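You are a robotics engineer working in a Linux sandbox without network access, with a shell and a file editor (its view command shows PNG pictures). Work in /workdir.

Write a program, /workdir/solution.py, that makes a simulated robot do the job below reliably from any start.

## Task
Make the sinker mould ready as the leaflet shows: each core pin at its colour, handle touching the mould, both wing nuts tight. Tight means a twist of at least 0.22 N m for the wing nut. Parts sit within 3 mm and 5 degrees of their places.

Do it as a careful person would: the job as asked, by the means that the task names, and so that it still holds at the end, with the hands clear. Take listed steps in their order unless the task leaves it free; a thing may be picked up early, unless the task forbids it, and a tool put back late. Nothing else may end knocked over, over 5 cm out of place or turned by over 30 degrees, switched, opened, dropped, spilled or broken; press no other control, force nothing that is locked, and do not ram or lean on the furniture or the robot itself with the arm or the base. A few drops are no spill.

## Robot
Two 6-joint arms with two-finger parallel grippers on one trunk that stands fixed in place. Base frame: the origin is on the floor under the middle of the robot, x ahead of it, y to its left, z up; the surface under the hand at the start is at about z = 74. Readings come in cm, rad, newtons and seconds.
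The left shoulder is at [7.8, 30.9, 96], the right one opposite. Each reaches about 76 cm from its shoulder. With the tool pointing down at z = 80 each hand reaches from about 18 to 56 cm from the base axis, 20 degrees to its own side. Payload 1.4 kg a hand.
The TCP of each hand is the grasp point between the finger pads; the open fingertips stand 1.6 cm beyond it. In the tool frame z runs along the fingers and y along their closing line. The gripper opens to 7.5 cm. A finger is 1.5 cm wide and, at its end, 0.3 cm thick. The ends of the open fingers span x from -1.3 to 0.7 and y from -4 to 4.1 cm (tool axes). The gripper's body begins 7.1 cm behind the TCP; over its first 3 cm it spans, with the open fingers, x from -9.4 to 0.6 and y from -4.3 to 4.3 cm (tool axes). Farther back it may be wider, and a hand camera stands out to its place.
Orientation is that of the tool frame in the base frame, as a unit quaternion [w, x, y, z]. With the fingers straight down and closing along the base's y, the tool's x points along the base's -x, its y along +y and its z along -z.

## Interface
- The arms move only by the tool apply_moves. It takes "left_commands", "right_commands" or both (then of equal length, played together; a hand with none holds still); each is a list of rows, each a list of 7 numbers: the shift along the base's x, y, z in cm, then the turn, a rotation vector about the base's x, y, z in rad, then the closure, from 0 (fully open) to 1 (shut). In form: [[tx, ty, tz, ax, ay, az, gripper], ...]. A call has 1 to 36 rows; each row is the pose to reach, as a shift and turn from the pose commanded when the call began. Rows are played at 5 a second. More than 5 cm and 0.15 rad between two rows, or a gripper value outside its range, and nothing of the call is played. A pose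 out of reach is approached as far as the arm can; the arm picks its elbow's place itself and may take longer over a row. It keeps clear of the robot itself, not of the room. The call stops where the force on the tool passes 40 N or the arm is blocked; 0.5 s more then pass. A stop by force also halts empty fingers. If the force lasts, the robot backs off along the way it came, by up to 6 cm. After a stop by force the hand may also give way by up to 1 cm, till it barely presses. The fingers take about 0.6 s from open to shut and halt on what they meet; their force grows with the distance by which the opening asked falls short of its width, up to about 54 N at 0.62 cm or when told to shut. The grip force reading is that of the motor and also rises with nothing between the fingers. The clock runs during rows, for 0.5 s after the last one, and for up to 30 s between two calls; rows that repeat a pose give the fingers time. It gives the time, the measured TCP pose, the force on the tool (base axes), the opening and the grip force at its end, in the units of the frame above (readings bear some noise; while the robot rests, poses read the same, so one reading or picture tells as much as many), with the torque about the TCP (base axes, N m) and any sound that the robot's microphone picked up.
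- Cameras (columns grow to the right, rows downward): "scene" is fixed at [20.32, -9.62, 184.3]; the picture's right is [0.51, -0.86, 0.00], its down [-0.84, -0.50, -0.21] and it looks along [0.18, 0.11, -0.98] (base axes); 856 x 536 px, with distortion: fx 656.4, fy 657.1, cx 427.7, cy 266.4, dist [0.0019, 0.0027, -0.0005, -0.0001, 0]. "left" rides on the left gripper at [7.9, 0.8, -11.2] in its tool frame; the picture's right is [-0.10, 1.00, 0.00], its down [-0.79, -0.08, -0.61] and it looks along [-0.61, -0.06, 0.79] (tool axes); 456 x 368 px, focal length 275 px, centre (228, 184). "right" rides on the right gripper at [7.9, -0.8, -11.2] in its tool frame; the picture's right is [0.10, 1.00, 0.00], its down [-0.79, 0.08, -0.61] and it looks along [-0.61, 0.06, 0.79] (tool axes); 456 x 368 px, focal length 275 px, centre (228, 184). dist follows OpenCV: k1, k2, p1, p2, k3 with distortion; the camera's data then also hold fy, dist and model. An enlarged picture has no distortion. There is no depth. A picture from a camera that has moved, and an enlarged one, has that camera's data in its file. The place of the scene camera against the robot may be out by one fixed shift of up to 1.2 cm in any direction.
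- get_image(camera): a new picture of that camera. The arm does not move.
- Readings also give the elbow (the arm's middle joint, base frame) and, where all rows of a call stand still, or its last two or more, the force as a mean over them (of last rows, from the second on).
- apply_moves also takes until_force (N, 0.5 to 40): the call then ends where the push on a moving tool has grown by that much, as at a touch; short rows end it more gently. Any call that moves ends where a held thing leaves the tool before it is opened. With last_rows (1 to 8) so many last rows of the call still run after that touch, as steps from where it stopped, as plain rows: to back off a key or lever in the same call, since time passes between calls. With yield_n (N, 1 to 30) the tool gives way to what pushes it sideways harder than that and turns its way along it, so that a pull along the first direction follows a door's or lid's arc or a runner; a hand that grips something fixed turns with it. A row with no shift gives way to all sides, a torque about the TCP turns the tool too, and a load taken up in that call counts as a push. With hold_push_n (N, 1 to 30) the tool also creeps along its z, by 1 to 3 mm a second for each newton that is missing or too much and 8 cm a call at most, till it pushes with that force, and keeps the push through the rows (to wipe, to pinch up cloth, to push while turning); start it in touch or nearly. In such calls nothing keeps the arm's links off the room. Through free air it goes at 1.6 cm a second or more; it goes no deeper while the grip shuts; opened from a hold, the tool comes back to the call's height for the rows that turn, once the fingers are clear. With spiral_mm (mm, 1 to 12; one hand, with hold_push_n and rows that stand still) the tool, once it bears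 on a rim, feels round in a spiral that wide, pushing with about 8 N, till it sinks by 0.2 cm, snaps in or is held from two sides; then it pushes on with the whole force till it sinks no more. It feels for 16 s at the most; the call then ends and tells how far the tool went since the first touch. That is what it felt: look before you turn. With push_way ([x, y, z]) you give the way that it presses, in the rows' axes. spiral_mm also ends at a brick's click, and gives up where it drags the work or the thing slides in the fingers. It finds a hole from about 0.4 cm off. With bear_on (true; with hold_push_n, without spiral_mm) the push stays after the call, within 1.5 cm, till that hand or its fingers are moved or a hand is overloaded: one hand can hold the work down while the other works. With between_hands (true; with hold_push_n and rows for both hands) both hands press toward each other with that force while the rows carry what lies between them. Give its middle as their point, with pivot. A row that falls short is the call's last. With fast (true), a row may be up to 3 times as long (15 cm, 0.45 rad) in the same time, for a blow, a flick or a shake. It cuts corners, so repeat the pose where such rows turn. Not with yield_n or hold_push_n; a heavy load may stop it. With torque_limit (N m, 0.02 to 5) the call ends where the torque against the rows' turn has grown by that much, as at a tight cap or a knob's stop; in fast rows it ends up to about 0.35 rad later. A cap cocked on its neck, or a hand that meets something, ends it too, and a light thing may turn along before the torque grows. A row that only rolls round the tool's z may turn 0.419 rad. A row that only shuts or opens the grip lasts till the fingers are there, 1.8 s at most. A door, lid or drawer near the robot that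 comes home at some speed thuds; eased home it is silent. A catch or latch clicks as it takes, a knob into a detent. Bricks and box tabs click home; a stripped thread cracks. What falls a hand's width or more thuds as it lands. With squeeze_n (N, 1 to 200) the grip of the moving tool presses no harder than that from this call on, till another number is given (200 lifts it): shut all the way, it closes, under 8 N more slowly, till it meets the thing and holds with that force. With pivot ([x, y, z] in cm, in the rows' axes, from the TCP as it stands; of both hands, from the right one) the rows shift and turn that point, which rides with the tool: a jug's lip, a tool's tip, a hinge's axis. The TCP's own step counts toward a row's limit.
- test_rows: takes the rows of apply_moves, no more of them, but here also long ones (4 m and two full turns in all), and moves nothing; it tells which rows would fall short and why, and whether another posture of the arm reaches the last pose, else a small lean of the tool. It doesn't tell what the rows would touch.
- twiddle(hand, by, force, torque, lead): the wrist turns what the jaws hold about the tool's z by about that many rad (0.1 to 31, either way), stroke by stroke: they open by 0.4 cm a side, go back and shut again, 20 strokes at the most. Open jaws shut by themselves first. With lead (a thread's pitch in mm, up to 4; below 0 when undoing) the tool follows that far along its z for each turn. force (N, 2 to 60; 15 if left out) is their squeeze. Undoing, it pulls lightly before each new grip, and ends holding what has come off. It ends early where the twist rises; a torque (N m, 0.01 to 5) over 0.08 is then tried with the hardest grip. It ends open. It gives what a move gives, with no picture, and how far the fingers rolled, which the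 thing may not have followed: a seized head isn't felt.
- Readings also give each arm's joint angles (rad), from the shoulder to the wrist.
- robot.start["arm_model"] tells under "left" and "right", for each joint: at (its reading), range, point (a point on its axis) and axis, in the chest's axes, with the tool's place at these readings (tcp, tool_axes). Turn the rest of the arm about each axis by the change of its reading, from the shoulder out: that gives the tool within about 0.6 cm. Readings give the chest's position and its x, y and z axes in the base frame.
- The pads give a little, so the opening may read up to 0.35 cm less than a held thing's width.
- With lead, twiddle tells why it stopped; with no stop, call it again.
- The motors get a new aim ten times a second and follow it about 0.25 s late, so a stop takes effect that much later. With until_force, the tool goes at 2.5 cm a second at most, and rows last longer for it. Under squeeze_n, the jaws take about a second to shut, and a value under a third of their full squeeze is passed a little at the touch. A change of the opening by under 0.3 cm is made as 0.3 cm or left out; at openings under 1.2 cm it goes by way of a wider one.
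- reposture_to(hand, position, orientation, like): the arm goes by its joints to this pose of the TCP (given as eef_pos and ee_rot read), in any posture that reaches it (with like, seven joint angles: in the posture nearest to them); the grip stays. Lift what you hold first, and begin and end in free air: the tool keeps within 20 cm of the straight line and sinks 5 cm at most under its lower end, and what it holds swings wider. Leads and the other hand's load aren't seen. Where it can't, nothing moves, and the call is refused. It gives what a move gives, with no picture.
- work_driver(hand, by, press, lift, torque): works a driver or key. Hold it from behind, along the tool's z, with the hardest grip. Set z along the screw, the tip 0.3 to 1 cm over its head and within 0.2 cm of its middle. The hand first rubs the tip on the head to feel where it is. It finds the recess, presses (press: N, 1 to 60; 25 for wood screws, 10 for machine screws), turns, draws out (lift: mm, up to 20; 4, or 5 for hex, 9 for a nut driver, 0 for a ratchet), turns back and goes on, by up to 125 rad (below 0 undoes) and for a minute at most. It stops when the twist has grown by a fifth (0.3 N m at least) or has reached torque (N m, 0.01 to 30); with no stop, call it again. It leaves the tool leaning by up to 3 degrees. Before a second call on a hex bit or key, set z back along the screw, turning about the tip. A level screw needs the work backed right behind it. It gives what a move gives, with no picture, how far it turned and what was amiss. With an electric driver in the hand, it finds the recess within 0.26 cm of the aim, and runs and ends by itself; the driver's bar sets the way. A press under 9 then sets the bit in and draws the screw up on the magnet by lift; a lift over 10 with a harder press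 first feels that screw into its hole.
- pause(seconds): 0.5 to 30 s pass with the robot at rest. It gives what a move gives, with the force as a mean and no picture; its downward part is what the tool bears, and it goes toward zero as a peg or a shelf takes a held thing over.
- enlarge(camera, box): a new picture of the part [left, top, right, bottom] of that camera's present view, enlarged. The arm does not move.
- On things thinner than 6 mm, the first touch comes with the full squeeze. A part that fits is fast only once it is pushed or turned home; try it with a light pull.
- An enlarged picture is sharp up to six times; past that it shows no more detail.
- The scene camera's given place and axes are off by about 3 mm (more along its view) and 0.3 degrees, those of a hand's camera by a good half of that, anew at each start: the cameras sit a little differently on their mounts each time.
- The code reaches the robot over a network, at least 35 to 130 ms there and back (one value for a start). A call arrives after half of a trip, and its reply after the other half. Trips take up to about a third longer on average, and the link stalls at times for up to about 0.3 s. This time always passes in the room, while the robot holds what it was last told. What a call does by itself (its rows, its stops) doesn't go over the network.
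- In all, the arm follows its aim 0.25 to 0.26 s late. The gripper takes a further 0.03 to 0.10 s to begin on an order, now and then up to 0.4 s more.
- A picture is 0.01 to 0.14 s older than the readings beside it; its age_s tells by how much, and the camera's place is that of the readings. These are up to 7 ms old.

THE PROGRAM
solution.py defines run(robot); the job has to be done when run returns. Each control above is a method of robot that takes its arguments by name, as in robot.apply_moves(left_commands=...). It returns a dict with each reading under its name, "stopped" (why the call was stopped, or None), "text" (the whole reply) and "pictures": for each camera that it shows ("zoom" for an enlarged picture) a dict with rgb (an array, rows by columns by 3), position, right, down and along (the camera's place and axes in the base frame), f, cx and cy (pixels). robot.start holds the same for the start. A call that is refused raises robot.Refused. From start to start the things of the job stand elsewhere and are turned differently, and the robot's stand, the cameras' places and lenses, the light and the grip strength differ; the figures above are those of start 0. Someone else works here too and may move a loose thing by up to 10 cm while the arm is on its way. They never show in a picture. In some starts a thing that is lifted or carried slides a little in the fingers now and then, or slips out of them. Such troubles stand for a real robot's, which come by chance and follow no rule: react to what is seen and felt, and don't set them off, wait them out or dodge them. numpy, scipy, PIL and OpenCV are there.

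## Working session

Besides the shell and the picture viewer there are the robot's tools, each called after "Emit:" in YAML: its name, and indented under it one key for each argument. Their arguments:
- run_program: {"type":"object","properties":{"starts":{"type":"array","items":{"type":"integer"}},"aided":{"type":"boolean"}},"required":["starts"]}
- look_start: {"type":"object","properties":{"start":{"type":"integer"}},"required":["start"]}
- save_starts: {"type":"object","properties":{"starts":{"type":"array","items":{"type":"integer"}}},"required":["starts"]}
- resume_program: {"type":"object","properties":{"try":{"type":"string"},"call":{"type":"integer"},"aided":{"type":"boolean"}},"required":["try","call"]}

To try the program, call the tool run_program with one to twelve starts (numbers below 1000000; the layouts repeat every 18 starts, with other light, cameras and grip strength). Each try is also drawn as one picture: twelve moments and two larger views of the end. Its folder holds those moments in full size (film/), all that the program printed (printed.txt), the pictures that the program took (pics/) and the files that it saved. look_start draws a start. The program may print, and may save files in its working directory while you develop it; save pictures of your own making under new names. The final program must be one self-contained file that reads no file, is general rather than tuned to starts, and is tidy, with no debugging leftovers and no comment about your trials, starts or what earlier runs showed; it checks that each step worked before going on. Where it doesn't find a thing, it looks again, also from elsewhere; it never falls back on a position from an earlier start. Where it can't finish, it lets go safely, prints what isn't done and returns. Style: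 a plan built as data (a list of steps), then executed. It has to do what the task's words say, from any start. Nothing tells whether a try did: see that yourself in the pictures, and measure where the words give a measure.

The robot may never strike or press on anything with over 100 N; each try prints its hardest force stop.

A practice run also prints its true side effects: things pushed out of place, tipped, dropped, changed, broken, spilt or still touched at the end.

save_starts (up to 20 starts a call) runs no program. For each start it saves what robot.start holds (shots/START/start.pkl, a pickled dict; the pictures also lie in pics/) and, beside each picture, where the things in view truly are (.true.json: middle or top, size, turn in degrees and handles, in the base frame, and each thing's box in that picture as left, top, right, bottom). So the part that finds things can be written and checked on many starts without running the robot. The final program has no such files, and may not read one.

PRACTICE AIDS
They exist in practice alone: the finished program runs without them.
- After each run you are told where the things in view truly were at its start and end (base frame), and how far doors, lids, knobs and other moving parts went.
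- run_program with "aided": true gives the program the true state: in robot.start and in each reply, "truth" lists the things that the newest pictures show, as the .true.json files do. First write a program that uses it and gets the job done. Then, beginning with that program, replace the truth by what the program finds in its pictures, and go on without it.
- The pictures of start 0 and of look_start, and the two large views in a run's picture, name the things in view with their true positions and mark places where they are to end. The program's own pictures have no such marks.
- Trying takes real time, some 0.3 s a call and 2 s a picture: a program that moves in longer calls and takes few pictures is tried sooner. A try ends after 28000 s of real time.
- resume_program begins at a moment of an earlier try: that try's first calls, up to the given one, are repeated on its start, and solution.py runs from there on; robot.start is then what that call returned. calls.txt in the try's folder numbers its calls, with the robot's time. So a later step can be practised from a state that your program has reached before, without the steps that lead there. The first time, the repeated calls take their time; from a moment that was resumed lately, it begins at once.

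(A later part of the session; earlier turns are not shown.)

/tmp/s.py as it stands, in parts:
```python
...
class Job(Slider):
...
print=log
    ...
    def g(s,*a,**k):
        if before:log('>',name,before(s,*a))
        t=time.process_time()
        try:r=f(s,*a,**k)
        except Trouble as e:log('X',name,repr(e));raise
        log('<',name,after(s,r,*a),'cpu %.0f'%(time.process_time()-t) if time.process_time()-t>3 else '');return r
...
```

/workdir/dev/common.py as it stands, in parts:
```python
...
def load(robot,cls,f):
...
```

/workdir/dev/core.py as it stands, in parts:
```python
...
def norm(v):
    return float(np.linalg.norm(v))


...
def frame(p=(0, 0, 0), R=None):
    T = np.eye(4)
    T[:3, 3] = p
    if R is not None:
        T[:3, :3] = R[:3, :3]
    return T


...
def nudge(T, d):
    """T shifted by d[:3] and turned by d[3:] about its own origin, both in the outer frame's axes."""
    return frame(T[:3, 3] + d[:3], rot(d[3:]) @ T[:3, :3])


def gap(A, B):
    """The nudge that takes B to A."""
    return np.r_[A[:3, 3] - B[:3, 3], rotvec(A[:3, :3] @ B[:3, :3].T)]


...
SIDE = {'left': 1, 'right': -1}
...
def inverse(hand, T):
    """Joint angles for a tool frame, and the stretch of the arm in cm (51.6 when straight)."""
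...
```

```bash
cd /workdir/dev; cat > t55.py <<'E'
import pickle,glob,sys,numpy as np
from core import *
def pose(r,h):
    w,x,y,z=r[h+'_ee_rot'];return frame(r[h+'_eef_pos'],Rotation.from_quat([x,y,z,w]).as_matrix())
rows=[]
for d in sorted(glob.glob('/workdir/runs/073*')+glob.glob('/workdir/runs/066*')):
    rec=pickle.load(open(d+'/rec.pkl','rb'));aim={};last={}
    for k,(name,a,r) in enumerate(rec):
        if not isinstance(r,dict) or 'left_eef_pos' not in r:continue
        if name=='reposture_to':
            w,x,y,z=a['orientation'];aim[a['hand']]=frame(a['position'],Rotation.from_quat([x,y,z,w]).as_matrix())
        elif name=='apply_moves':
            h='left' if 'left_commands' in a else 'right';R=np.array(a[h+'_commands'])
            if h in aim:
                aim[h]=nudge(aim[h],R[-1,:6]);st=r.get('stopped') or ''
                ref=last[h] if st else pose(r,h);g=gap(aim[h],ref)
                if norm(g[:3])>3.5 or 'blocked' in st:
                    dq=inverse(h,aim[h])[0]-inverse(h,ref)[0]
                    rows.append((d[-12:],k+1,h[0],len(R),round(norm(g[:3]),1),round(norm(g[3:]),2),dq.round(2),round(norm(R[-1,:3]),2),round(norm(gap(pose(r,h),last[h])[:3]),2),round(r['time_s']-t,1),st[30:50]))
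                if st:aim={x:pose(r,x) for x in SIDE}
        elif name in('twiddle',):aim={}
        last={x:pose(r,x) for x in SIDE};t=r['time_s']
for r in rows:
    if r[-1]:print(*r)
import collections
ns=[r for r in rows if not r[-1] and r[8]<.2]
print(len(ns),np.histogram([r[4] for r in ns],range(3,14))[0])
for r in sorted(ns,key=lambda r:-r[4])[:8]:print(*r)
for r in rows:
    if r[0].endswith('608') and r[1]>1320:print(*r)
E
./r t55.py
```

```text
066_start541 1019 r 9 3.5 0.0 [-0.   -0.08 -0.01  0.09 -0.   -0.  ] 3.55 3.42 2.4  the held thing left
066_start541 1515 l 4 14.4 0.49 [ 0.02  0.02 -0.12 -0.38  0.06 -0.  ] 3.54 2.18 1.9 the arm was blocked;
066_start546 185 l 4 10.6 0.43 [-0.04  0.03  0.05  0.33 -0.08 -0.01] 2.52 0.34 1.9 the arm was blocked;
066_start547 703 r 30 36.1 0.09 [ 0.73 -0.21  0.16  0.03 -0.17  0.65] 36.79 5.96 2.4  the held thing left
066_start573 1531 r 4 15.3 0.53 [-0.06  0.02 -0.11 -0.43 -0.12 -0.04] 2.74 2.91 1.9  the arm was blocked
073_start600 182 l 4 9.6 0.4 [-0.03  0.04  0.04  0.31 -0.08  0.02] 1.1 0.41 1.9 the arm was blocked;
073_start605 659 r 9 5.8 0.06 [-0.   -0.08 -0.07  0.1  -0.03  0.  ] 5.8 5.97 2.7  the held thing left
073_start607 1779 r 4 14.8 0.49 [-0.01 -0.02 -0.11 -0.37 -0.03 -0.07] 0.88 0.41 2.0  the arm was blocked
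073_start608 146 r 4 8.1 0.33 [0.01 0.02 0.03 0.27 0.05 0.02] 1.8 0.27 1.9  the arm was blocked
073_start608 1334 r 4 14.8 0.51 [-0.03 -0.02 -0.11 -0.38 -0.07 -0.07] 0.98 0.34 2.0  the arm was blocked
073_start608 1352 r 4 12.3 0.42 [-0.02 -0.03 -0.09 -0.31 -0.05 -0.06] 0.74 0.39 1.9  the arm was blocked
073_start608 1370 r 4 12.4 0.43 [-0.01 -0.03 -0.08 -0.32 -0.06 -0.06] 0.55 0.41 2.0  the arm was blocked
547 [34 52 45 78 34 60 37 66 68 47]
073_start601 1435 r 4 14.7 0.52 [-0.03 -0.02 -0.1  -0.4  -0.1  -0.06] 0.44 0.1 1.3 
066_start571 1549 r 4 14.5 0.49 [-0.01  0.02 -0.12 -0.39 -0.06 -0.01] 3.09 0.12 1.4 
073_start607 1798 r 4 14.5 0.49 [-0.01 -0.02 -0.11 -0.37 -0.05 -0.07] 1.0 0.05 1.4 
073_start601 1434 r 4 14.4 0.51 [-0.03 -0.02 -0.1  -0.39 -0.1  -0.07] 0.76 0.19 1.4 
066_start555 1482 r 4 14.2 0.51 [-0.05  0.03 -0.1  -0.4  -0.15 -0.04] 2.82 0.16 1.4 
066_start566 1574 l 4 14.0 0.47 [ 0.04  0.01 -0.11 -0.36  0.1   0.04] 2.98 0.13 1.4 
073_start605 1512 r 4 14.0 0.49 [-0.04 -0.02 -0.1  -0.37 -0.12 -0.07] 0.89 0.14 1.4 
066_start566 1578 l 4 13.9 0.48 [ 0.04  0.03 -0.11 -0.38  0.12  0.04] 2.84 0.08 1.4 
073_start608 1325 r 4 4.9 0.16 [-0.01 -0.01 -0.04 -0.11 -0.04 -0.03] 3.61 0.13 1.4 
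073_start608 1326 r 4 6.4 0.22 [-0.01 -0.   -0.06 -0.16 -0.04 -0.03] 1.64 0.09 1.5 
073_start608 1327 r 4 8.5 0.29 [-0.02 -0.01 -0.07 -0.21 -0.04 -0.05] 2.17 0.09 1.4 
073_start608 1328 r 4 10.1 0.34 [-0.02 -0.   -0.08 -0.26 -0.05 -0.06] 1.7 0.07 1.4 
073_start608 1329 r 4 10.8 0.37 [-0.02 -0.   -0.08 -0.28 -0.06 -0.06] 0.75 0.03 1.5 
073_start608 1330 r 4 11.5 0.39 [-0.02 -0.   -0.09 -0.3  -0.06 -0.05] 0.67 0.05 1.4 
073_start608 1331 r 4 12.4 0.43 [-0.03 -0.01 -0.09 -0.33 -0.06 -0.06] 1.05 0.04 1.4 
073_start608 1332 r 4 13.3 0.46 [-0.02 -0.01 -0.1  -0.35 -0.07 -0.07] 1.03 0.04 1.5 
073_start608 1333 r 4 13.9 0.48 [-0.03 -0.01 -0.1  -0.36 -0.06 -0.07] 0.63 0.05 1.4 
073_start608 1334 r 4 14.8 0.51 [-0.03 -0.02 -0.11 -0.38 -0.07 -0.07] 0.98 0.34 2.0  the arm was blocked
073_start608 1346 r 4 4.9 0.16 [-0.01 -0.01 -0.04 -0.1  -0.03 -0.02] 3.8 0.16 1.5 
073_start608 1347 r 4 6.6 0.22 [-0.01 -0.01 -0.05 -0.16 -0.03 -0.03] 1.68 0.05 1.4 
073_start608 1348 r 4 8.5 0.29 [-0.01 -0.01 -0.06 -0.21 -0.05 -0.04] 2.01 0.08 1.4 
073_start608 1349 r 4 10.4 0.35 [-0.01 -0.02 -0.08 -0.26 -0.05 -0.05] 2.0 0.07 1.5 
073_start608 1350 r 4 11.0 0.37 [-0.01 -0.02 -0.08 -0.27 -0.05 -0.05] 0.68 0.02 1.4 
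073_start608 1351 r 4 11.6 0.39 [-0.02 -0.02 -0.08 -0.29 -0.05 -0.06] 0.66 0.03 1.5 
073_start608 1352 r 4 12.3 0.42 [-0.02 -0.03 -0.09 -0.31 -0.05 -0.06] 0.74 0.39 1.9  the arm was blocked
073_start608 1364 r 4 5.3 0.18 [-0.01 -0.02 -0.04 -0.12 -0.03 -0.01] 3.83 0.13 1.4 
073_start608 1365 r 4 7.1 0.24 [-0.01 -0.02 -0.05 -0.17 -0.04 -0.02] 1.91 0.1 1.5 
073_start608 1366 r 4 8.9 0.3 [-0.01 -0.02 -0.06 -0.22 -0.05 -0.04] 1.87 0.08 1.4 
073_start608 1367 r 4 10.6 0.36 [-0.01 -0.02 -0.07 -0.27 -0.06 -0.05] 1.73 0.05 1.5 
073_start608 1368 r 4 11.3 0.39 [-0.01 -0.03 -0.07 -0.29 -0.05 -0.05] 0.78 0.03 1.4 
073_start608 1369 r 4 11.9 0.41 [-0.01 -0.03 -0.08 -0.3  -0.06 -0.05] 0.6 0.05 1.4 
073_start608 1370 r 4 12.4 0.43 [-0.01 -0.03 -0.08 -0.32 -0.06 -0.06] 0.55 0.41 2.0  the arm was blocked
```

```bash
cd /workdir/dev; cat L; awk -F'[][ ]' '$2>=640 && $2<=1360' ../runs/073_start600/log.txt | grep -E "miss red|miss top|regrip|sink|engage|align|pick|X |recogn|plan_route|CHECK|touched|press" | cut -c1-150 | awk 'NR<=22 || NR>48' | head -120
```

```text
#!/bin/bash
# L run-number [from-call] [to-call] [filter]: condensed log
f=$(ls -d /workdir/runs/$1 /workdir/runs/$1* 2>/dev/null | head -1)/log.txt
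awk -v a=${2:-0} -v b=${3:-99999} '{if(match($0,/^\[[0-9]+/))n=substr($0,2,RLENGTH-1)+0; if(n>=a&&n<=b)print}' $f | grep -v -E "stops so far: [0-9]+, the hardest at [0-9]+ N *$" | grep -v -E "${4:-  (fix|sight)|> pick}" | cut -c1-${W:-190} | head -${N:-70}
[642 466s] CHECKPOINT before top within reach
[642 466s] CHECKPOINT before top on the mould
[650 470s] < miss red pin [ 0.03 -0.02  0.04][-0.7 -0.2  0.4] [] 
[652 471s] < miss red pin [ 0.12 -0.1   0.28][ 2.   0.8 -1.4] [] 
[655 472s] < miss red pin [ 0.18 -0.06  0.15][ 0.7 -0.8 -0.6] [] 
[658 474s] < miss red pin [ 0.25 -0.05  0.08][ 0.4  0.8 -0.2] [] 
[661 475s] < miss red pin [ 0.17 -0.08  0.21][3.1 0.3 0.2] [] 
[692 490s] < regrip red pin True  
[693 490s] < miss red pin [ 0.32  0.06 -0.03][-2.4 -0.1  1.3] [] 
[696 492s] < miss red pin [ 0.21  0.12 -0.17][-0.2  0.3  2.3] [] 
[699 493s] < miss red pin [ 0.16  0.07 -0.2 ][ 2.1 -0.5  1. ] [] 
[702 497s] < miss red pin [ 0.29  0.09 -0.05][-0.1 -0.4  2.2] [] 
[725 507s] < regrip red pin True  
[726 507s] < miss red pin [ 0.24  0.07 -0.03][ 1.8 -0.4  1.3] [] 
[729 509s] < miss red pin [ 0.16  0.09 -0.13][-0.3  0.2  2.6] [] 
[732 511s] < miss red pin [ 0.12  0.04 -0.14][ 3.  -0.4  1.1] [] 
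[735 512s] < miss red pin [ 0.22  0.06 -0.04][-0.2 -0.1  2.2] [] 
[758 522s] < regrip red pin True  
[759 522s] < miss red pin [ 0.3   0.07 -0.03][ 1.5 -0.4  1.5] [] 
[762 523s] < miss red pin [ 0.2   0.09 -0.16][-0.3  0.2  2.7] [] 
[765 525s] < miss red pin [ 0.15  0.05 -0.17][ 2.2 -0.5  1.7] [] 
[768 526s] < miss red pin [ 0.25  0.06 -0.04][ 0.  -0.2  2.6] [] 
[965 665s] < miss red pin [ 0.3  -0.04  0.09][0.2 1.3 1.9] [] 
[968 667s] < miss red pin [ 0.19 -0.06  0.26][ 2.6 -0.4  2.5] [] 
[977 671s] CHECKPOINT before top on the mould
[1003 684s] < miss red pin [ 0.02 -0.02  0.02][-1.9  0.6 -0.2] [] 
[1005 685s] < miss red pin [ 0.14 -0.19  0.28][-0.6  1.  -0.9] [] 
[1008 686s] < miss red pin [ 0.23 -0.11  0.21][-0.7  1.2  0.9] [] 
[1011 688s] < miss red pin [ 0.28 -0.04  0.08][-0.1  1.4  1.9] [] 
[1014 689s] < miss red pin [ 0.18 -0.08  0.25][ 3.6 -0.2  3. ] [] 
[1019 692s] < plan_route top [46.8  0.2 79.5] tilt 8 yaw -90 left cost 2.4 lean 18 w 5.7 open 7.5 rel 7.1 goal lean 0 goal lean 11 stop None 
[1019 692s] > pick 
[1032 699s] < pick w 5.68 held [ 0.08 -0.1   1.64] vs plan [-0.02 -0.    0.01 -0.01 -0.03  0.01] 
[1044 709s] UNSETTLED align [ 0.45 -0.16  1.32] (0.06, 0.16)
[1055 717s] UNSETTLED align [ 0.57 -0.2   1.21] (0.06, 0.16)
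[1066 726s] UNSETTLED align [ 0.41 -0.58  1.13] (0.06, 0.16)
[1077 735s] UNSETTLED align [ 0.4  -0.57 -0.5 ] (0.06, 0.16)
[1088 744s] UNSETTLED align [ 0.44 -0.42  0.13] (0.06, 0.16)
[1088 744s] < align [-0.31 -0.33  3.67] z-axis [-0.01 -0.01  1.  ] F [ 6.8 -7.5 -3.2] [] 
[1092 751s] < engage [-0.06 -0.35  1.95] z-axis [-0.12 -0.03  0.99] F [-7.2  6.7 -3.5] [] 
[1095 760s] < sink [-0.24 -0.19  1.81] z-axis [-0.08 -0.05  1.  ] F [-5.5  5.1  0.3] [] 
[1100 763s] < miss top None [] 
[1102 764s] < miss top [ 0.01 -0.02  1.61][-0.1 -7.9 -1.1] [] 
[1104 766s] < miss top GONE [] 
[1106 767s] < miss top [-0.05  0.06  0.54][-3.1 -0.   0.7] [] 
[1145 813s] < sink [-0.09  0.08  0.7 ] z-axis [0.   0.02 1.  ] F [-10.5  -5.6  -0.1] [] 
[1150 816s] < regrip top True  
[1150 816s] < miss top None [] 
[1152 818s] < miss top [ 0.04 -0.01  0.02][0.2 0.3 0.1] [] 
[1156 819s] < miss red pin [ 0.01 -0.11 -0.02][-1.1  0.9  1.7] [] 
[1193 838s] < regrip yellow pin True  
[1195 839s] < miss red pin [ 0.02 -0.41 -0.01][-1.1 -0.8 -0.3] [] 
[1198 840s] < miss red pin [-0.01 -0.38 -0.02][-1.8  0.2 -0.2] [] 
[1201 842s] < miss red pin [ 0.02 -0.39 -0.  ][-1.2  0.4 -0.2] [] 
[1204 843s] < miss red pin [-0.03 -0.33 -0.04][2.2 0.4 1.6] [] 
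[1236 865s] < regrip red pin True  
[1237 865s] < miss red pin [ 0.02 -0.32 -0.01][-2.2  0.1  0.4] [] 
[1240 867s] < miss red pin [ 0.   -0.3  -0.01][-0.8 -0.6  0.5] [] 
[1243 868s] < miss red pin [ 0.03 -0.28 -0.04][ 1.3 -0.3 -0.8] [] 
[1246 870s] < miss red pin [ 0.02 -0.3  -0.01][-1.4 -0.1  0.3] [] 
[1278 892s] < regrip red pin True  
[1279 893s] < miss red pin [ 0.02 -0.27 -0.01][-2.2  0.   0. ] [] 
[1282 894s] < miss red pin [ 0.01 -0.23 -0.01][-1.  -0.6  0.3] [] 
[1285 896s] < miss red pin [ 0.02 -0.21 -0.03][ 2.4 -0.3 -1.3] [] 
[1288 897s] < miss red pin [ 0.01 -0.23 -0.01][-1.3  0.8  0.2] [] 
[1313 911s] < regrip red pin True  
[1314 911s] < miss red pin [-0.04 -0.16 -0.  ][-3.8  0.7 -0.4] [] 
[1317 912s] < miss red pin [-0.03 -0.11  0.02][-2.7  0.9  0.3] [] 
[1320 914s] < miss red pin [-0.01 -0.08  0.  ][ 1.3 -0.2 -1.7] [] 
[1352 928s] < regrip yellow pin True  
[1359 931s] CHECKPOINT before clamp board in its place
[1359 931s] CHECKPOINT before left washer on its stud
[1360 931s] < miss top None [] 
```

```bash
cd /workdir/dev; cat sheet.py; python - <<'E'
import pickle
rec=pickle.load(open('/workdir/runs/073_start600/rec.pkl','rb'))
print([(k+1,r[0]) for k,r in enumerate(rec) if r[0] in('enlarge',) and 648<k<705]);print([round(r[2]['time_s']) for r in rec[648:705:8] if 'time_s' in r[2]])
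E
```

```text
"sheet.py try t0 t1 n [scale] [kind]: n pictures between two robot times"
import glob,cv2,sys,os,numpy as np
d=sorted(glob.glob(f"/workdir/runs/{sys.argv[1]}*"))[0];calls=[l.split() for l in open(d+'/calls.txt')]
P=sorted((f for f in glob.glob(d+'/pics/*.png') if '/000_' not in f),key=lambda f:int(os.path.basename(f).split('_')[0]))
C=[c for c in calls if c[-1] in('get_image','enlarge')][-len(P):]
t0,t1,n=map(float,sys.argv[2:5]);k=float(sys.argv[5]) if len(sys.argv)>5 else .5;kind=sys.argv[6] if len(sys.argv)>6 else 'get_image'
S=[(c,p) for c,p in zip(C,P) if t0<=float(c[1])<=t1 and (c[-1]==kind or kind=='all')];print(len(S))
S=[S[int(i)] for i in np.linspace(0,len(S)-1,min(int(n),len(S)))];ims=[]
for c,p in S:
    im=cv2.resize(cv2.imread(p),(int(456*k),int(368*k)),interpolation=cv2.INTER_AREA);cv2.putText(im,f'{c[0]} {c[1]}s',(3,12),0,.42,(0,255,255),1);ims.append(im)
w=int(4/k)
while len(ims)%w:ims.append(ims[0]*0)
cv2.imwrite('/tmp/m.png',np.vstack([np.hstack(ims[i:i+w]) for i in range(0,len(ims),w)]))
[(650, 'enlarge'), (651, 'enlarge'), (652, 'enlarge'), (655, 'enlarge'), (658, 'enlarge'), (661, 'enlarge'), (666, 'enlarge'), (670, 'enlarge'), (674, 'enlarge'), (686, 'enlarge'), (687, 'enlarge'), (693, 'enlarge'), (696, 'enlarge'), (699, 'enlarge'), (702, 'enlarge'), (705, 'enlarge')]
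[789, 796, 806]
```

```bash
cd /workdir/dev; python sheet.py 073_start600 786 850 12 1 enlarge
```

```text
18
```

View /tmp/m.png

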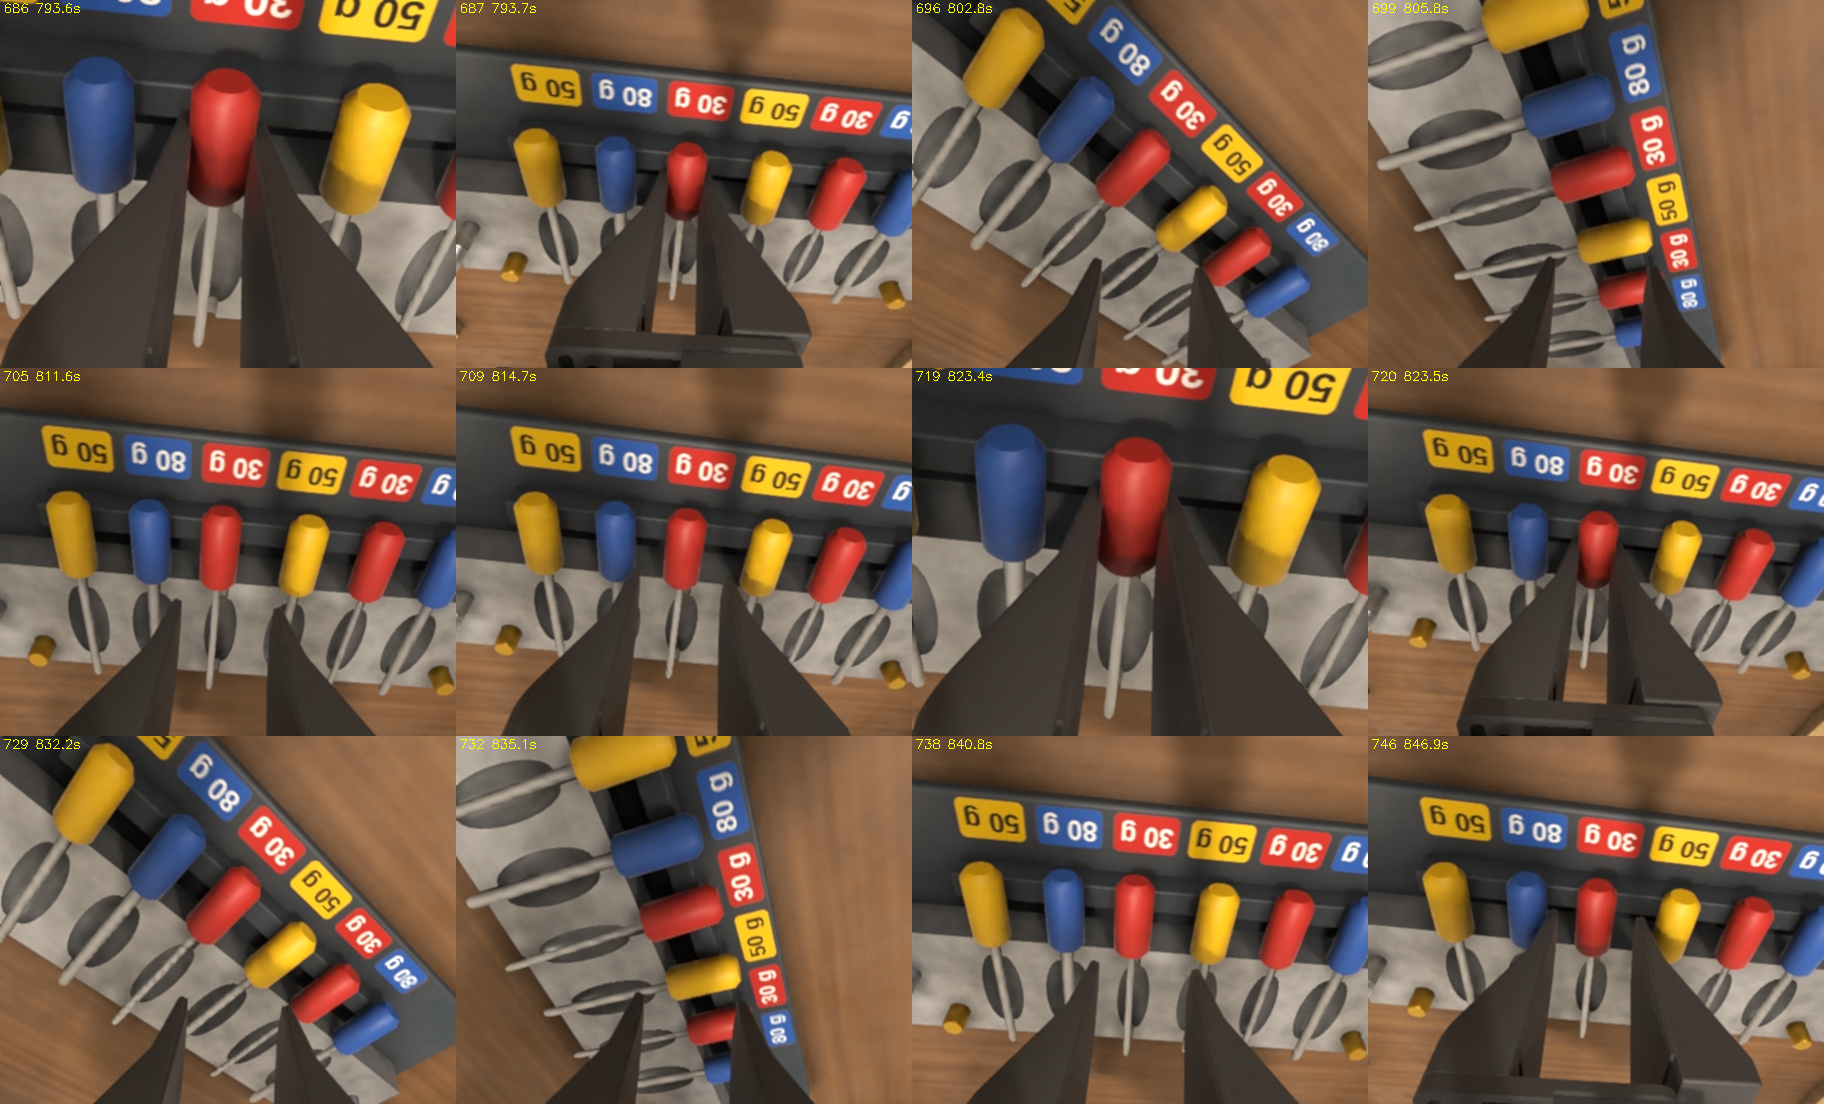

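```bash
cd /workdir; wc -l solution.py; cmp solution.py dev/good_073.py && echo same; ls dev | head -100; ls | tail -20
```

```text
2671 solution.py
same
L
S
__pycache__
armerr.py
armfit.py
ba.py
build.py
ck.py
common.py
core.py
core_old.py
dbg.py
dv.py
e.py
ed.py
edges0.py
fin.py
good_042.py
good_045.py
good_063.py
good_073.py
kin0.py
lib0.py
lib1.py
mont.py
nutx.py
p00_head.py
p10_geom.py
p20_arm.py
p30_vision.py
p40_shapes.py
p50_cell.py
p60_find.py
p70_parts.py
p80_work.py
p90_hands.py
p92_nuts.py
p93_slide.py
p95_job.py
pc.py
pl.py
pm.py
r
rect.py
resume.txt
rp.py
sheet.py
st.py
st1.py
t.py
t1.py
t2.py
t20.py
t21.py
t22.py
t23.py
t24.py
t25.py
t26.py
t27.py
t28.py
t29.py
t3.py
t30.py
t31.py
t32.py
t33.py
t34.py
t35.py
t36.py
t37.py
t38.py
t39.py
t4.py
t40.py
t41.py
t42.py
t43.py
t44.py
t45.py
t46.py
t47.py
t48.py
t49.py
t5.py
t52.py
t55.py
t6.py
tops.pkl
tr.py
x1.py
x2.py
x3.py
x4.py
x5.py
x51.py
x52.py
x53.py
x54.py
x6.py
dev
pics
runs
shots
solution.py
start0
```

```bash
cd /workdir/dev; cat p95_job.py
```

```text
# ---------------------------------------------------------------- the job

# A step: the part that it is about, if any, that part's seat in the mould's frame, the method that gets it there,
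# and the titles of the earlier steps whose parts it covers.
Step = namedtuple('Step', 'title part seat method covers', defaults=[()])

# How a part goes in: the heights over its seat at which it enters, is surely in, and may be let go;
# then the height from which it is lowered, and the tolerances there across (cm) and in its turn (degrees).
Entry = namedtuple('Entry', 'meets caught releases approach')
ENTRIES = {'dowel': Entry(1.6, 0.95, [0.8], (0.35, 0.05, 1.5)),
           'top': Entry(STUD_TOP, STUD_TOP - 0.8, [0.2, 0.7, 1.2, 1.8, 2.4], (0.5, 0.06, (1, 1, 0.3))),
           'washer': Entry(1.9, 1.25, [1.0], (0.35, 0.06, 2)),
           'nut': Entry(0.8, 0.2, [0.0], (0.35, 0.06, 2))}
GONE = np.full(6, 99.0)


class Job(Slider):
    """Carries out steps, and keeps track of which of them hold."""

    def __init__(self, robot):
        super().__init__(robot)
        self.plan, self.done = [], {}

    # The methods of the steps.

    def draw_mould(self, step):
        """Slides the mould to where the arms work well, as far as the table before it is free."""
        way = min(self.lanes(self.mould, self.mould.T[0, 3] - HANDY).values())
        if way > 2.5:
            self.slide_to(self.mould, self.mould.T @ frame(-way * EY), self.pull)
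        self.done[step.title] = self.mould

    def draw_board(self, step):
        """Slides the clamp board nearer while the top lies on it beyond the arms' reach."""
        board = self.clamp_board
        for top in 2 * self.loose('top'):
            if self.rides_on(top, board) and not self.hold_for(top, top.T, top.T):
                for thing, way in self.lanes(board, 6).items():
                    if way < 6 and thing in self.parts:
                        self.move_aside(thing)
                self.slide_to(board, board.T @ frame(-min(self.lanes(board, 6).values()) * EY), self.pull)
        self.done[step.title] = board

    def put_back(self, step, fixture):
        if not self.slide_to(fixture, self.origins[fixture.name] @ frame(-1.5 * EY), self.shove):
            raise Trouble('the %s would not slide back' % fixture.name)
        self.done[step.title] = fixture

    def return_mould(self, step):
        self.put_back(step, self.mould)

    def return_board(self, step):
        self.put_back(step, self.clamp_board)

    def push_pins(self, step):
        """Sees to it that no handle has crept away from the mould."""
        for pin in sorted((part for part in self.parts if part.home and part.kind.name == 'pin'), key=lambda pin: pin.local[0, 3]):
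            self.push_home(pin)
        self.done[step.title] = self.mould

    def hold_for(self, part, pose, goal, firm=False):
        """A move that grips a part in a pose and lets go of it at a goal, or None."""
        return best_move(list(self.arms.values()), part.kind, pose, lambda held: [(goal, 0)], self.obstacles(part), firm=firm)

    def bring(self, step, rises):
        """Takes up the step's part. Gives the arm, the seat as the part is turned, and the height and opening at which to let go."""
        alike = SPINS if step.part == 'nut' else KINDS[step.part].alike
        move = self.fetch(step.part, [(self.mould.T @ shifted(step.seat, rise * EZ) @ turn, rise - rises[0]) for rise in rises for turn in alike])
        goal = inv(self.mould.T) @ move.goal
        return move.arm, frame(step.seat[:3, 3], goal), goal[2, 3] - step.seat[2, 3], move.release

    def hover(self, arm, goal):
        self.travel(arm, self.mould.T @ goal @ inv(self.held))

    def put_on(self, step):
        """Lets a part down into its hole or over its studs."""
        entry = ENTRIES[step.part]
        arm, seat, rise, opening = self.bring(step, entry.releases)
        self.hover(arm, shifted(seat, (entry.meets + 2.5) * EZ))
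        point = seat[:3, 3] * (1, 1, 0) + EZ * (0 if step.part == 'dowel' else STUD_TOP)
        self.engage(arm, shifted(seat, entry.meets * EZ), point, entry.meets - entry.caught, entry.approach)
        if step.part == 'top':
            self.sink(arm, shifted(seat, rise * EZ))
        if step.part == 'nut':
            seat = flat(*seat[:3, 3], yaw_of(self.placed(arm)))
        self.leave(arm, step, seat, opening)

    def lay_in(self, step):
        """Lays a pin in its groove and slides it in."""
        arm, seat, _, opening = self.bring(step, [0.0])
        self.hover(arm, shifted(seat, 2.5 * EZ))
        for _ in range(4):
            self.align(arm, shifted(seat, -0.4 * EY), seat[:3, 3] * (1, 0, 0), 0.45, 0.05, (2, 2, 0.6))
            arm.feel(2)
            arm.feel(1.5, 1.5)
            self.watch(arm, seat[:3, 3])
            miss = gap(self.placed(arm), seat)
            if abs(miss[0]) < 0.15 and miss[2] < 0.25:
                self.slide_in(arm, seat)
                return self.leave(arm, step, seat, opening)
        raise Trouble('the %s would not lie in its groove' % step.part)

    def slide_in(self, arm, seat):
        """Pushes the pin in the hand along its groove till its handle touches the mould."""
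        for force in (3, 4, 6):
            arm.push(self.mould.T[:3, :3] @ vec(0, force, -1))
            self.watch(arm, seat[:3, 3])
            if self.placed(arm)[1, 3] > seat[1, 3] - 0.1:
                return

    def tighten(self, step):
        nut = self.done[step.covers[-1]]
        self.screw_down(nut, self.mould.T @ step.seat)
        self.done[step.title] = nut

    def leave(self, arm, step, seat, opening):
        """Lets go of the step's part on its seat."""
        part = self.holding
        self.let_go(arm, opening)
        part.put(self.mould, self.mould.T @ seat, spread_of(0.03, 0.5))
        part.home, self.done[step.title] = True, part

    # Checks and repairs.

    def miss(self, arm, part):
        """How far a part is off its seat, as a nudge in the mould's axes, seen from where the arm last looked.

        It is GONE if the part does not show where it should, and None if too little of that place shows."""
        view, others = self.close_up(arm, part)
        if part.name == 'dowel' and any(other.name == 'top' for other in self.done.values()):
            end = apply(part.T, [0.25 * spin[:3, 0] + 1.4 * EZ * np.sign(part.T[2, 2]) for spin in SPINS])
            if not view.inside(view.project(end)).all() or arm.gripper()[0].blocks(arm.tool(), view.camera[:3, 3], end, 0.2).any():
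                return None
            return np.zeros(6) if paint_at(view, end) else GONE
        if len(edges(view, part.shape, part.T, others)) < (350 if part.name == 'top' else 45):
            return None
        if part.name == 'nut':
            return np.zeros(6) if self.read_nut(arm, part) and part.local[2, 3] < STUD_TOP - 0.5 else GONE
        leeway = spread_of((0.04, 0.4, 0.08) if part.kind.name == 'pin' else (0.04, 0.04, 0.4), 4, self.mould.T)
        spread = leeway + self.mould.doubt(arm, part.middle())
        seen = max((sight(view, others, part.shape, part.T, spread, reach) for reach in (0, 0.6)), key=lambda s: s.quality * s.count)
        return turned_by(self.mould.T).T @ gap(seen.T, part.T) if seen.quality > (0.45 if part.name == 'washer' else 0.6) else GONE

    def look_over(self, part, bearing):
        """Looks at a part on the mould, and makes sure that the mould is there too."""
        for _ in range(2):
            if self.sees(self.go_and_see(part.middle(), 30 if part.name == 'top' else 20, bearing), self.mould):
                return
            self.check_fixtures([self.mould])

    def inspect(self, part):
        """The part's miss, looked at again from other sides while it seems to be off its seat."""
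        misses = []
        for bearing in (None, 0, 30, -30):
            if bearing is not None:
                self.look_over(part, bearing)
            miss = self.miss(self.active, part) if self.active else None
            if miss is not None:
                if seated(part, miss):
                    return miss
                misses.append(miss)
        return min(misses, key=norm, default=np.zeros(6))

    def ease_down(self, arm, seat):
        """Levels the top in the hand over the pins' handles, and lowers it."""
        arm.payload = KINDS['top'].mass
        for _ in range(2):
            arm.line_to(self.mould.T @ shifted(seat, vec(0, 0.2, 1.3)) @ inv(self.held), 0.25, free=False)
            self.watch(arm, seat[:3, 3])
        self.sink(arm, shifted(seat, 0.2 * EZ))

    def regrip(self, part, miss, rise, method):
        """Grips a part that is off its seat, and brings it to so high over that by a method. Tells whether an arm could."""
        seat, pose = part.local, nudge(part.T, turned_by(self.mould.T) @ miss)
        move = self.hold_for(part, pose, shifted(part.T, rise * EZ), firm=True)
        if move:
            part.put(self.mould, pose, spread_of((0.04, 0.15, 0.08), 1, self.mould.T))
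            try:
                self.grasp(part, move)
                method(move.arm, seat)
                self.let_go(move.arm, move.release)
            except Trouble:
                self.recover()
            part.put(self.mould, self.mould.T @ seat, spread_of(0.03, 0.5))
            self.look(move.arm)
        return move is not None

    def mend(self, part, miss, attempt):
        """Brings a pin or the top home if it is just short of its seat. Tells whether that was tried."""
        clamped = any(step.method is Job.tighten and step.title in self.done for step in self.plan)
        if part.name == 'top' and not clamped and norm(miss[:2]) < 0.4 and miss[2] < 2:
            if attempt > 1 or not self.regrip(part, miss, 0.2, self.ease_down):
                self.look(self.press(vec(np.clip(-300 * miss[4], -6, 6), np.clip(30 * miss[3], -1.7, 1.7), TOP_THICK)))
            return True
        short = part.kind.name == 'pin' and max(abs(miss[0]), abs(miss[2])) < 0.2 and abs(miss[1]) < 1.5
        if short and self.mould.closed:
            self.push_home(part)
            self.look(self.active)
            return True
        return short and self.regrip(part, miss * (0, 1, 0, 0, 0, 0), 0, self.slide_in)

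    def sits(self, part):
        """Whether the part is on its seat, after some mending if it needs that."""
        miss = self.inspect(part)
        for attempt in range(5):
            if not seated(part, miss) and self.mend(part, miss, attempt):
                miss = self.inspect(part)
        return seated(part, miss / 2)

    def review(self, titles):
        """Makes sure that the parts of these steps are on their seats, and finds those that are not."""
        astray = []
        if self.active and titles:
            self.look(self.active)
        for part, title in {self.done[title]: title for title in titles}.items():
            if not self.sits(part):
                self.undo(part)
                self.refind(part)
                astray.append(title)
        if astray:
            raise Trouble('not as it should be: ' + '; '.join(astray))

    def undo(self, part):
        """Counts the steps about this part as not done."""
        self.done = {title: other for title, other in self.done.items() if other is not part}
        part.home, self.mould.closed = False, self.mould.closed and part.name != 'top'

    def move_aside(self, part):
        """Moves a part to a free piece of the table. Tells whether an arm could."""
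        kind, arms = part.kind, list(self.arms.values())
        for rest, spot in itertools.product(kind.rests, self.free_spots(part)):
            move = best_move(arms, kind, part.T, functools.partial(set_downs, kind, rest, spot, part.T), self.obstacles(part))
            if move:
                self.undo(part)
                self.pick(part, move)
                self.set_down(move.arm, move.goal, move.release, at_rest(kind, rest, move.goal, spot))
                return True
        return False

    def uncover(self, step):
        """Takes off what has been put over a step's seat."""
        for later in reversed(self.plan):
            if later.title in self.done and step.title in later.covers:
                part = self.done[later.title]
                if part.name == 'nut' and part.local[2, 3] < 2.3:
                    raise Trouble('the nut over it is screwed on')
                self.uncover(later)
                if not self.move_aside(part):
                    raise Trouble('the %s over it cannot be taken off' % part.name)

    def clear_mould(self, step):
        """Takes off what has fallen on the mould, unless it is the very part that the step needs."""
        over = apply(self.mould.T, [(x, y, z) for x in range(-12, 13) for y in range(-4, 3) for z in (0.5, 1.9)])
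        for part in [part for part in self.parts if not part.home]:
            if self.loose(step.part) != [part] and part.shape.distances(part.T, over).min() < 0.4:
                self.move_aside(part)

    # The run.

    def carry_out(self, plan):
        """Does the first step that does not hold, till all do or one keeps failing. One that fits no part is then passed over."""
        self.plan, troubles = plan, Counter()
        while True:
            step = next((step for step in plan if step.title not in self.done and (step.part or troubles[step.title] < 2)), None)
            try:
                if step is None:
                    return self.review([step.title for step in plan if step.part not in (None, 'dowel')])
                if troubles[step.title] in (2, 4):
                    self.check_fixtures(self.fixtures)
                self.clear_mould(step)
                self.uncover(step)
                self.review(step.covers)
                step.method(self, step)
                self.review([step.title, *step.covers] if step.part else [])
                self.mould.closed |= step.part == 'top'
            except Trouble as trouble:
                title = step.title if step else 'last look'
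                print('%s: %s' % (title, trouble))
                troubles[title] += 1
                self.recover()
                if troubles[title] > 6:
                    return


def seated(part, miss):
    if part.kind.name == 'pin' and part.anchor.closed:  # It can only slide along its groove.
        return abs(miss[1]) < 0.18
    if part.kind.name == 'pin':
        return miss[1] > -0.14 and norm(miss[:3]) < 0.22 and norm(miss[[3, 5]]) < rad(2.5)
    shift, tilt = {'top': (0.14, 2), 'washer': (0.4, 12)}.get(part.name, (0.2, 4))
    return norm(miss[:3]) < shift and norm(miss[3:5]) < rad(tilt)


def make_plan(colours):
    """The leaflet's steps, for the colours of the labels from left to right."""
    dowels = [Step(side + ' dowel in its hole', 'dowel', frame(HOLES[side] - 0.2 * EZ), Job.put_on) for side in SIDE]
    pins = [Step('%s pin in groove %d' % (colour, i + 1), colour + ' pin', frame((GROOVES[i], -2.8, 0), turn_between(EZ, EY)), Job.lay_in)
            for i, colour in enumerate(colours)]
    top = [Step('top on the mould', 'top', frame(), Job.put_on, [step.title for step in dowels + pins])]
    washers = [Step(side + ' washer on its stud', 'washer', frame(STUDS[side] + 1.6 * EZ), Job.put_on, [top[0].title])
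               for side in SIDE]
    nuts = [Step(side + ' nut on its stud', 'nut', frame(STUDS[side] + 2.5 * EZ), Job.put_on, [washer.title])
            for side, washer in zip(SIDE, washers)]
    tight = [Step(side + ' nut tight', 'nut', frame(STUDS[side] + 1.8 * EZ), Job.tighten, [*nut.covers, nut.title])
             for side, nut in zip(SIDE, nuts)]
    near = [Step('mould within reach for the ' + parts, None, None, Job.draw_mould) for parts in ('dowels', 'pins')]
    return [near[0], *dowels, near[1], *pins,
            Step('top within reach', None, None, Job.draw_board), *top, Step('clamp board in its place', None, None, Job.return_board),
            *washers, *nuts, *tight,
            Step('mould in its place', None, None, Job.return_mould), Step('handles against the mould', None, None, Job.push_pins)]


def run(robot):
    job, plan = Job(robot), None
    for _ in range(2):
        try:
            plan = plan or make_plan(job.take_stock())
        except Trouble as trouble:
            print('looking over the bench: %s' % trouble)
            job.recover()
    if plan:
        job.carry_out(plan)
    for arm in job.arms.values():
        with contextlib.suppress(Trouble):
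            job.park(arm)
    undone = [step.title for step in plan if step.title not in job.done] if plan else ['the whole job']
    print('Not done: ' + '; '.join(undone) if undone else 'The mould is ready.')
```

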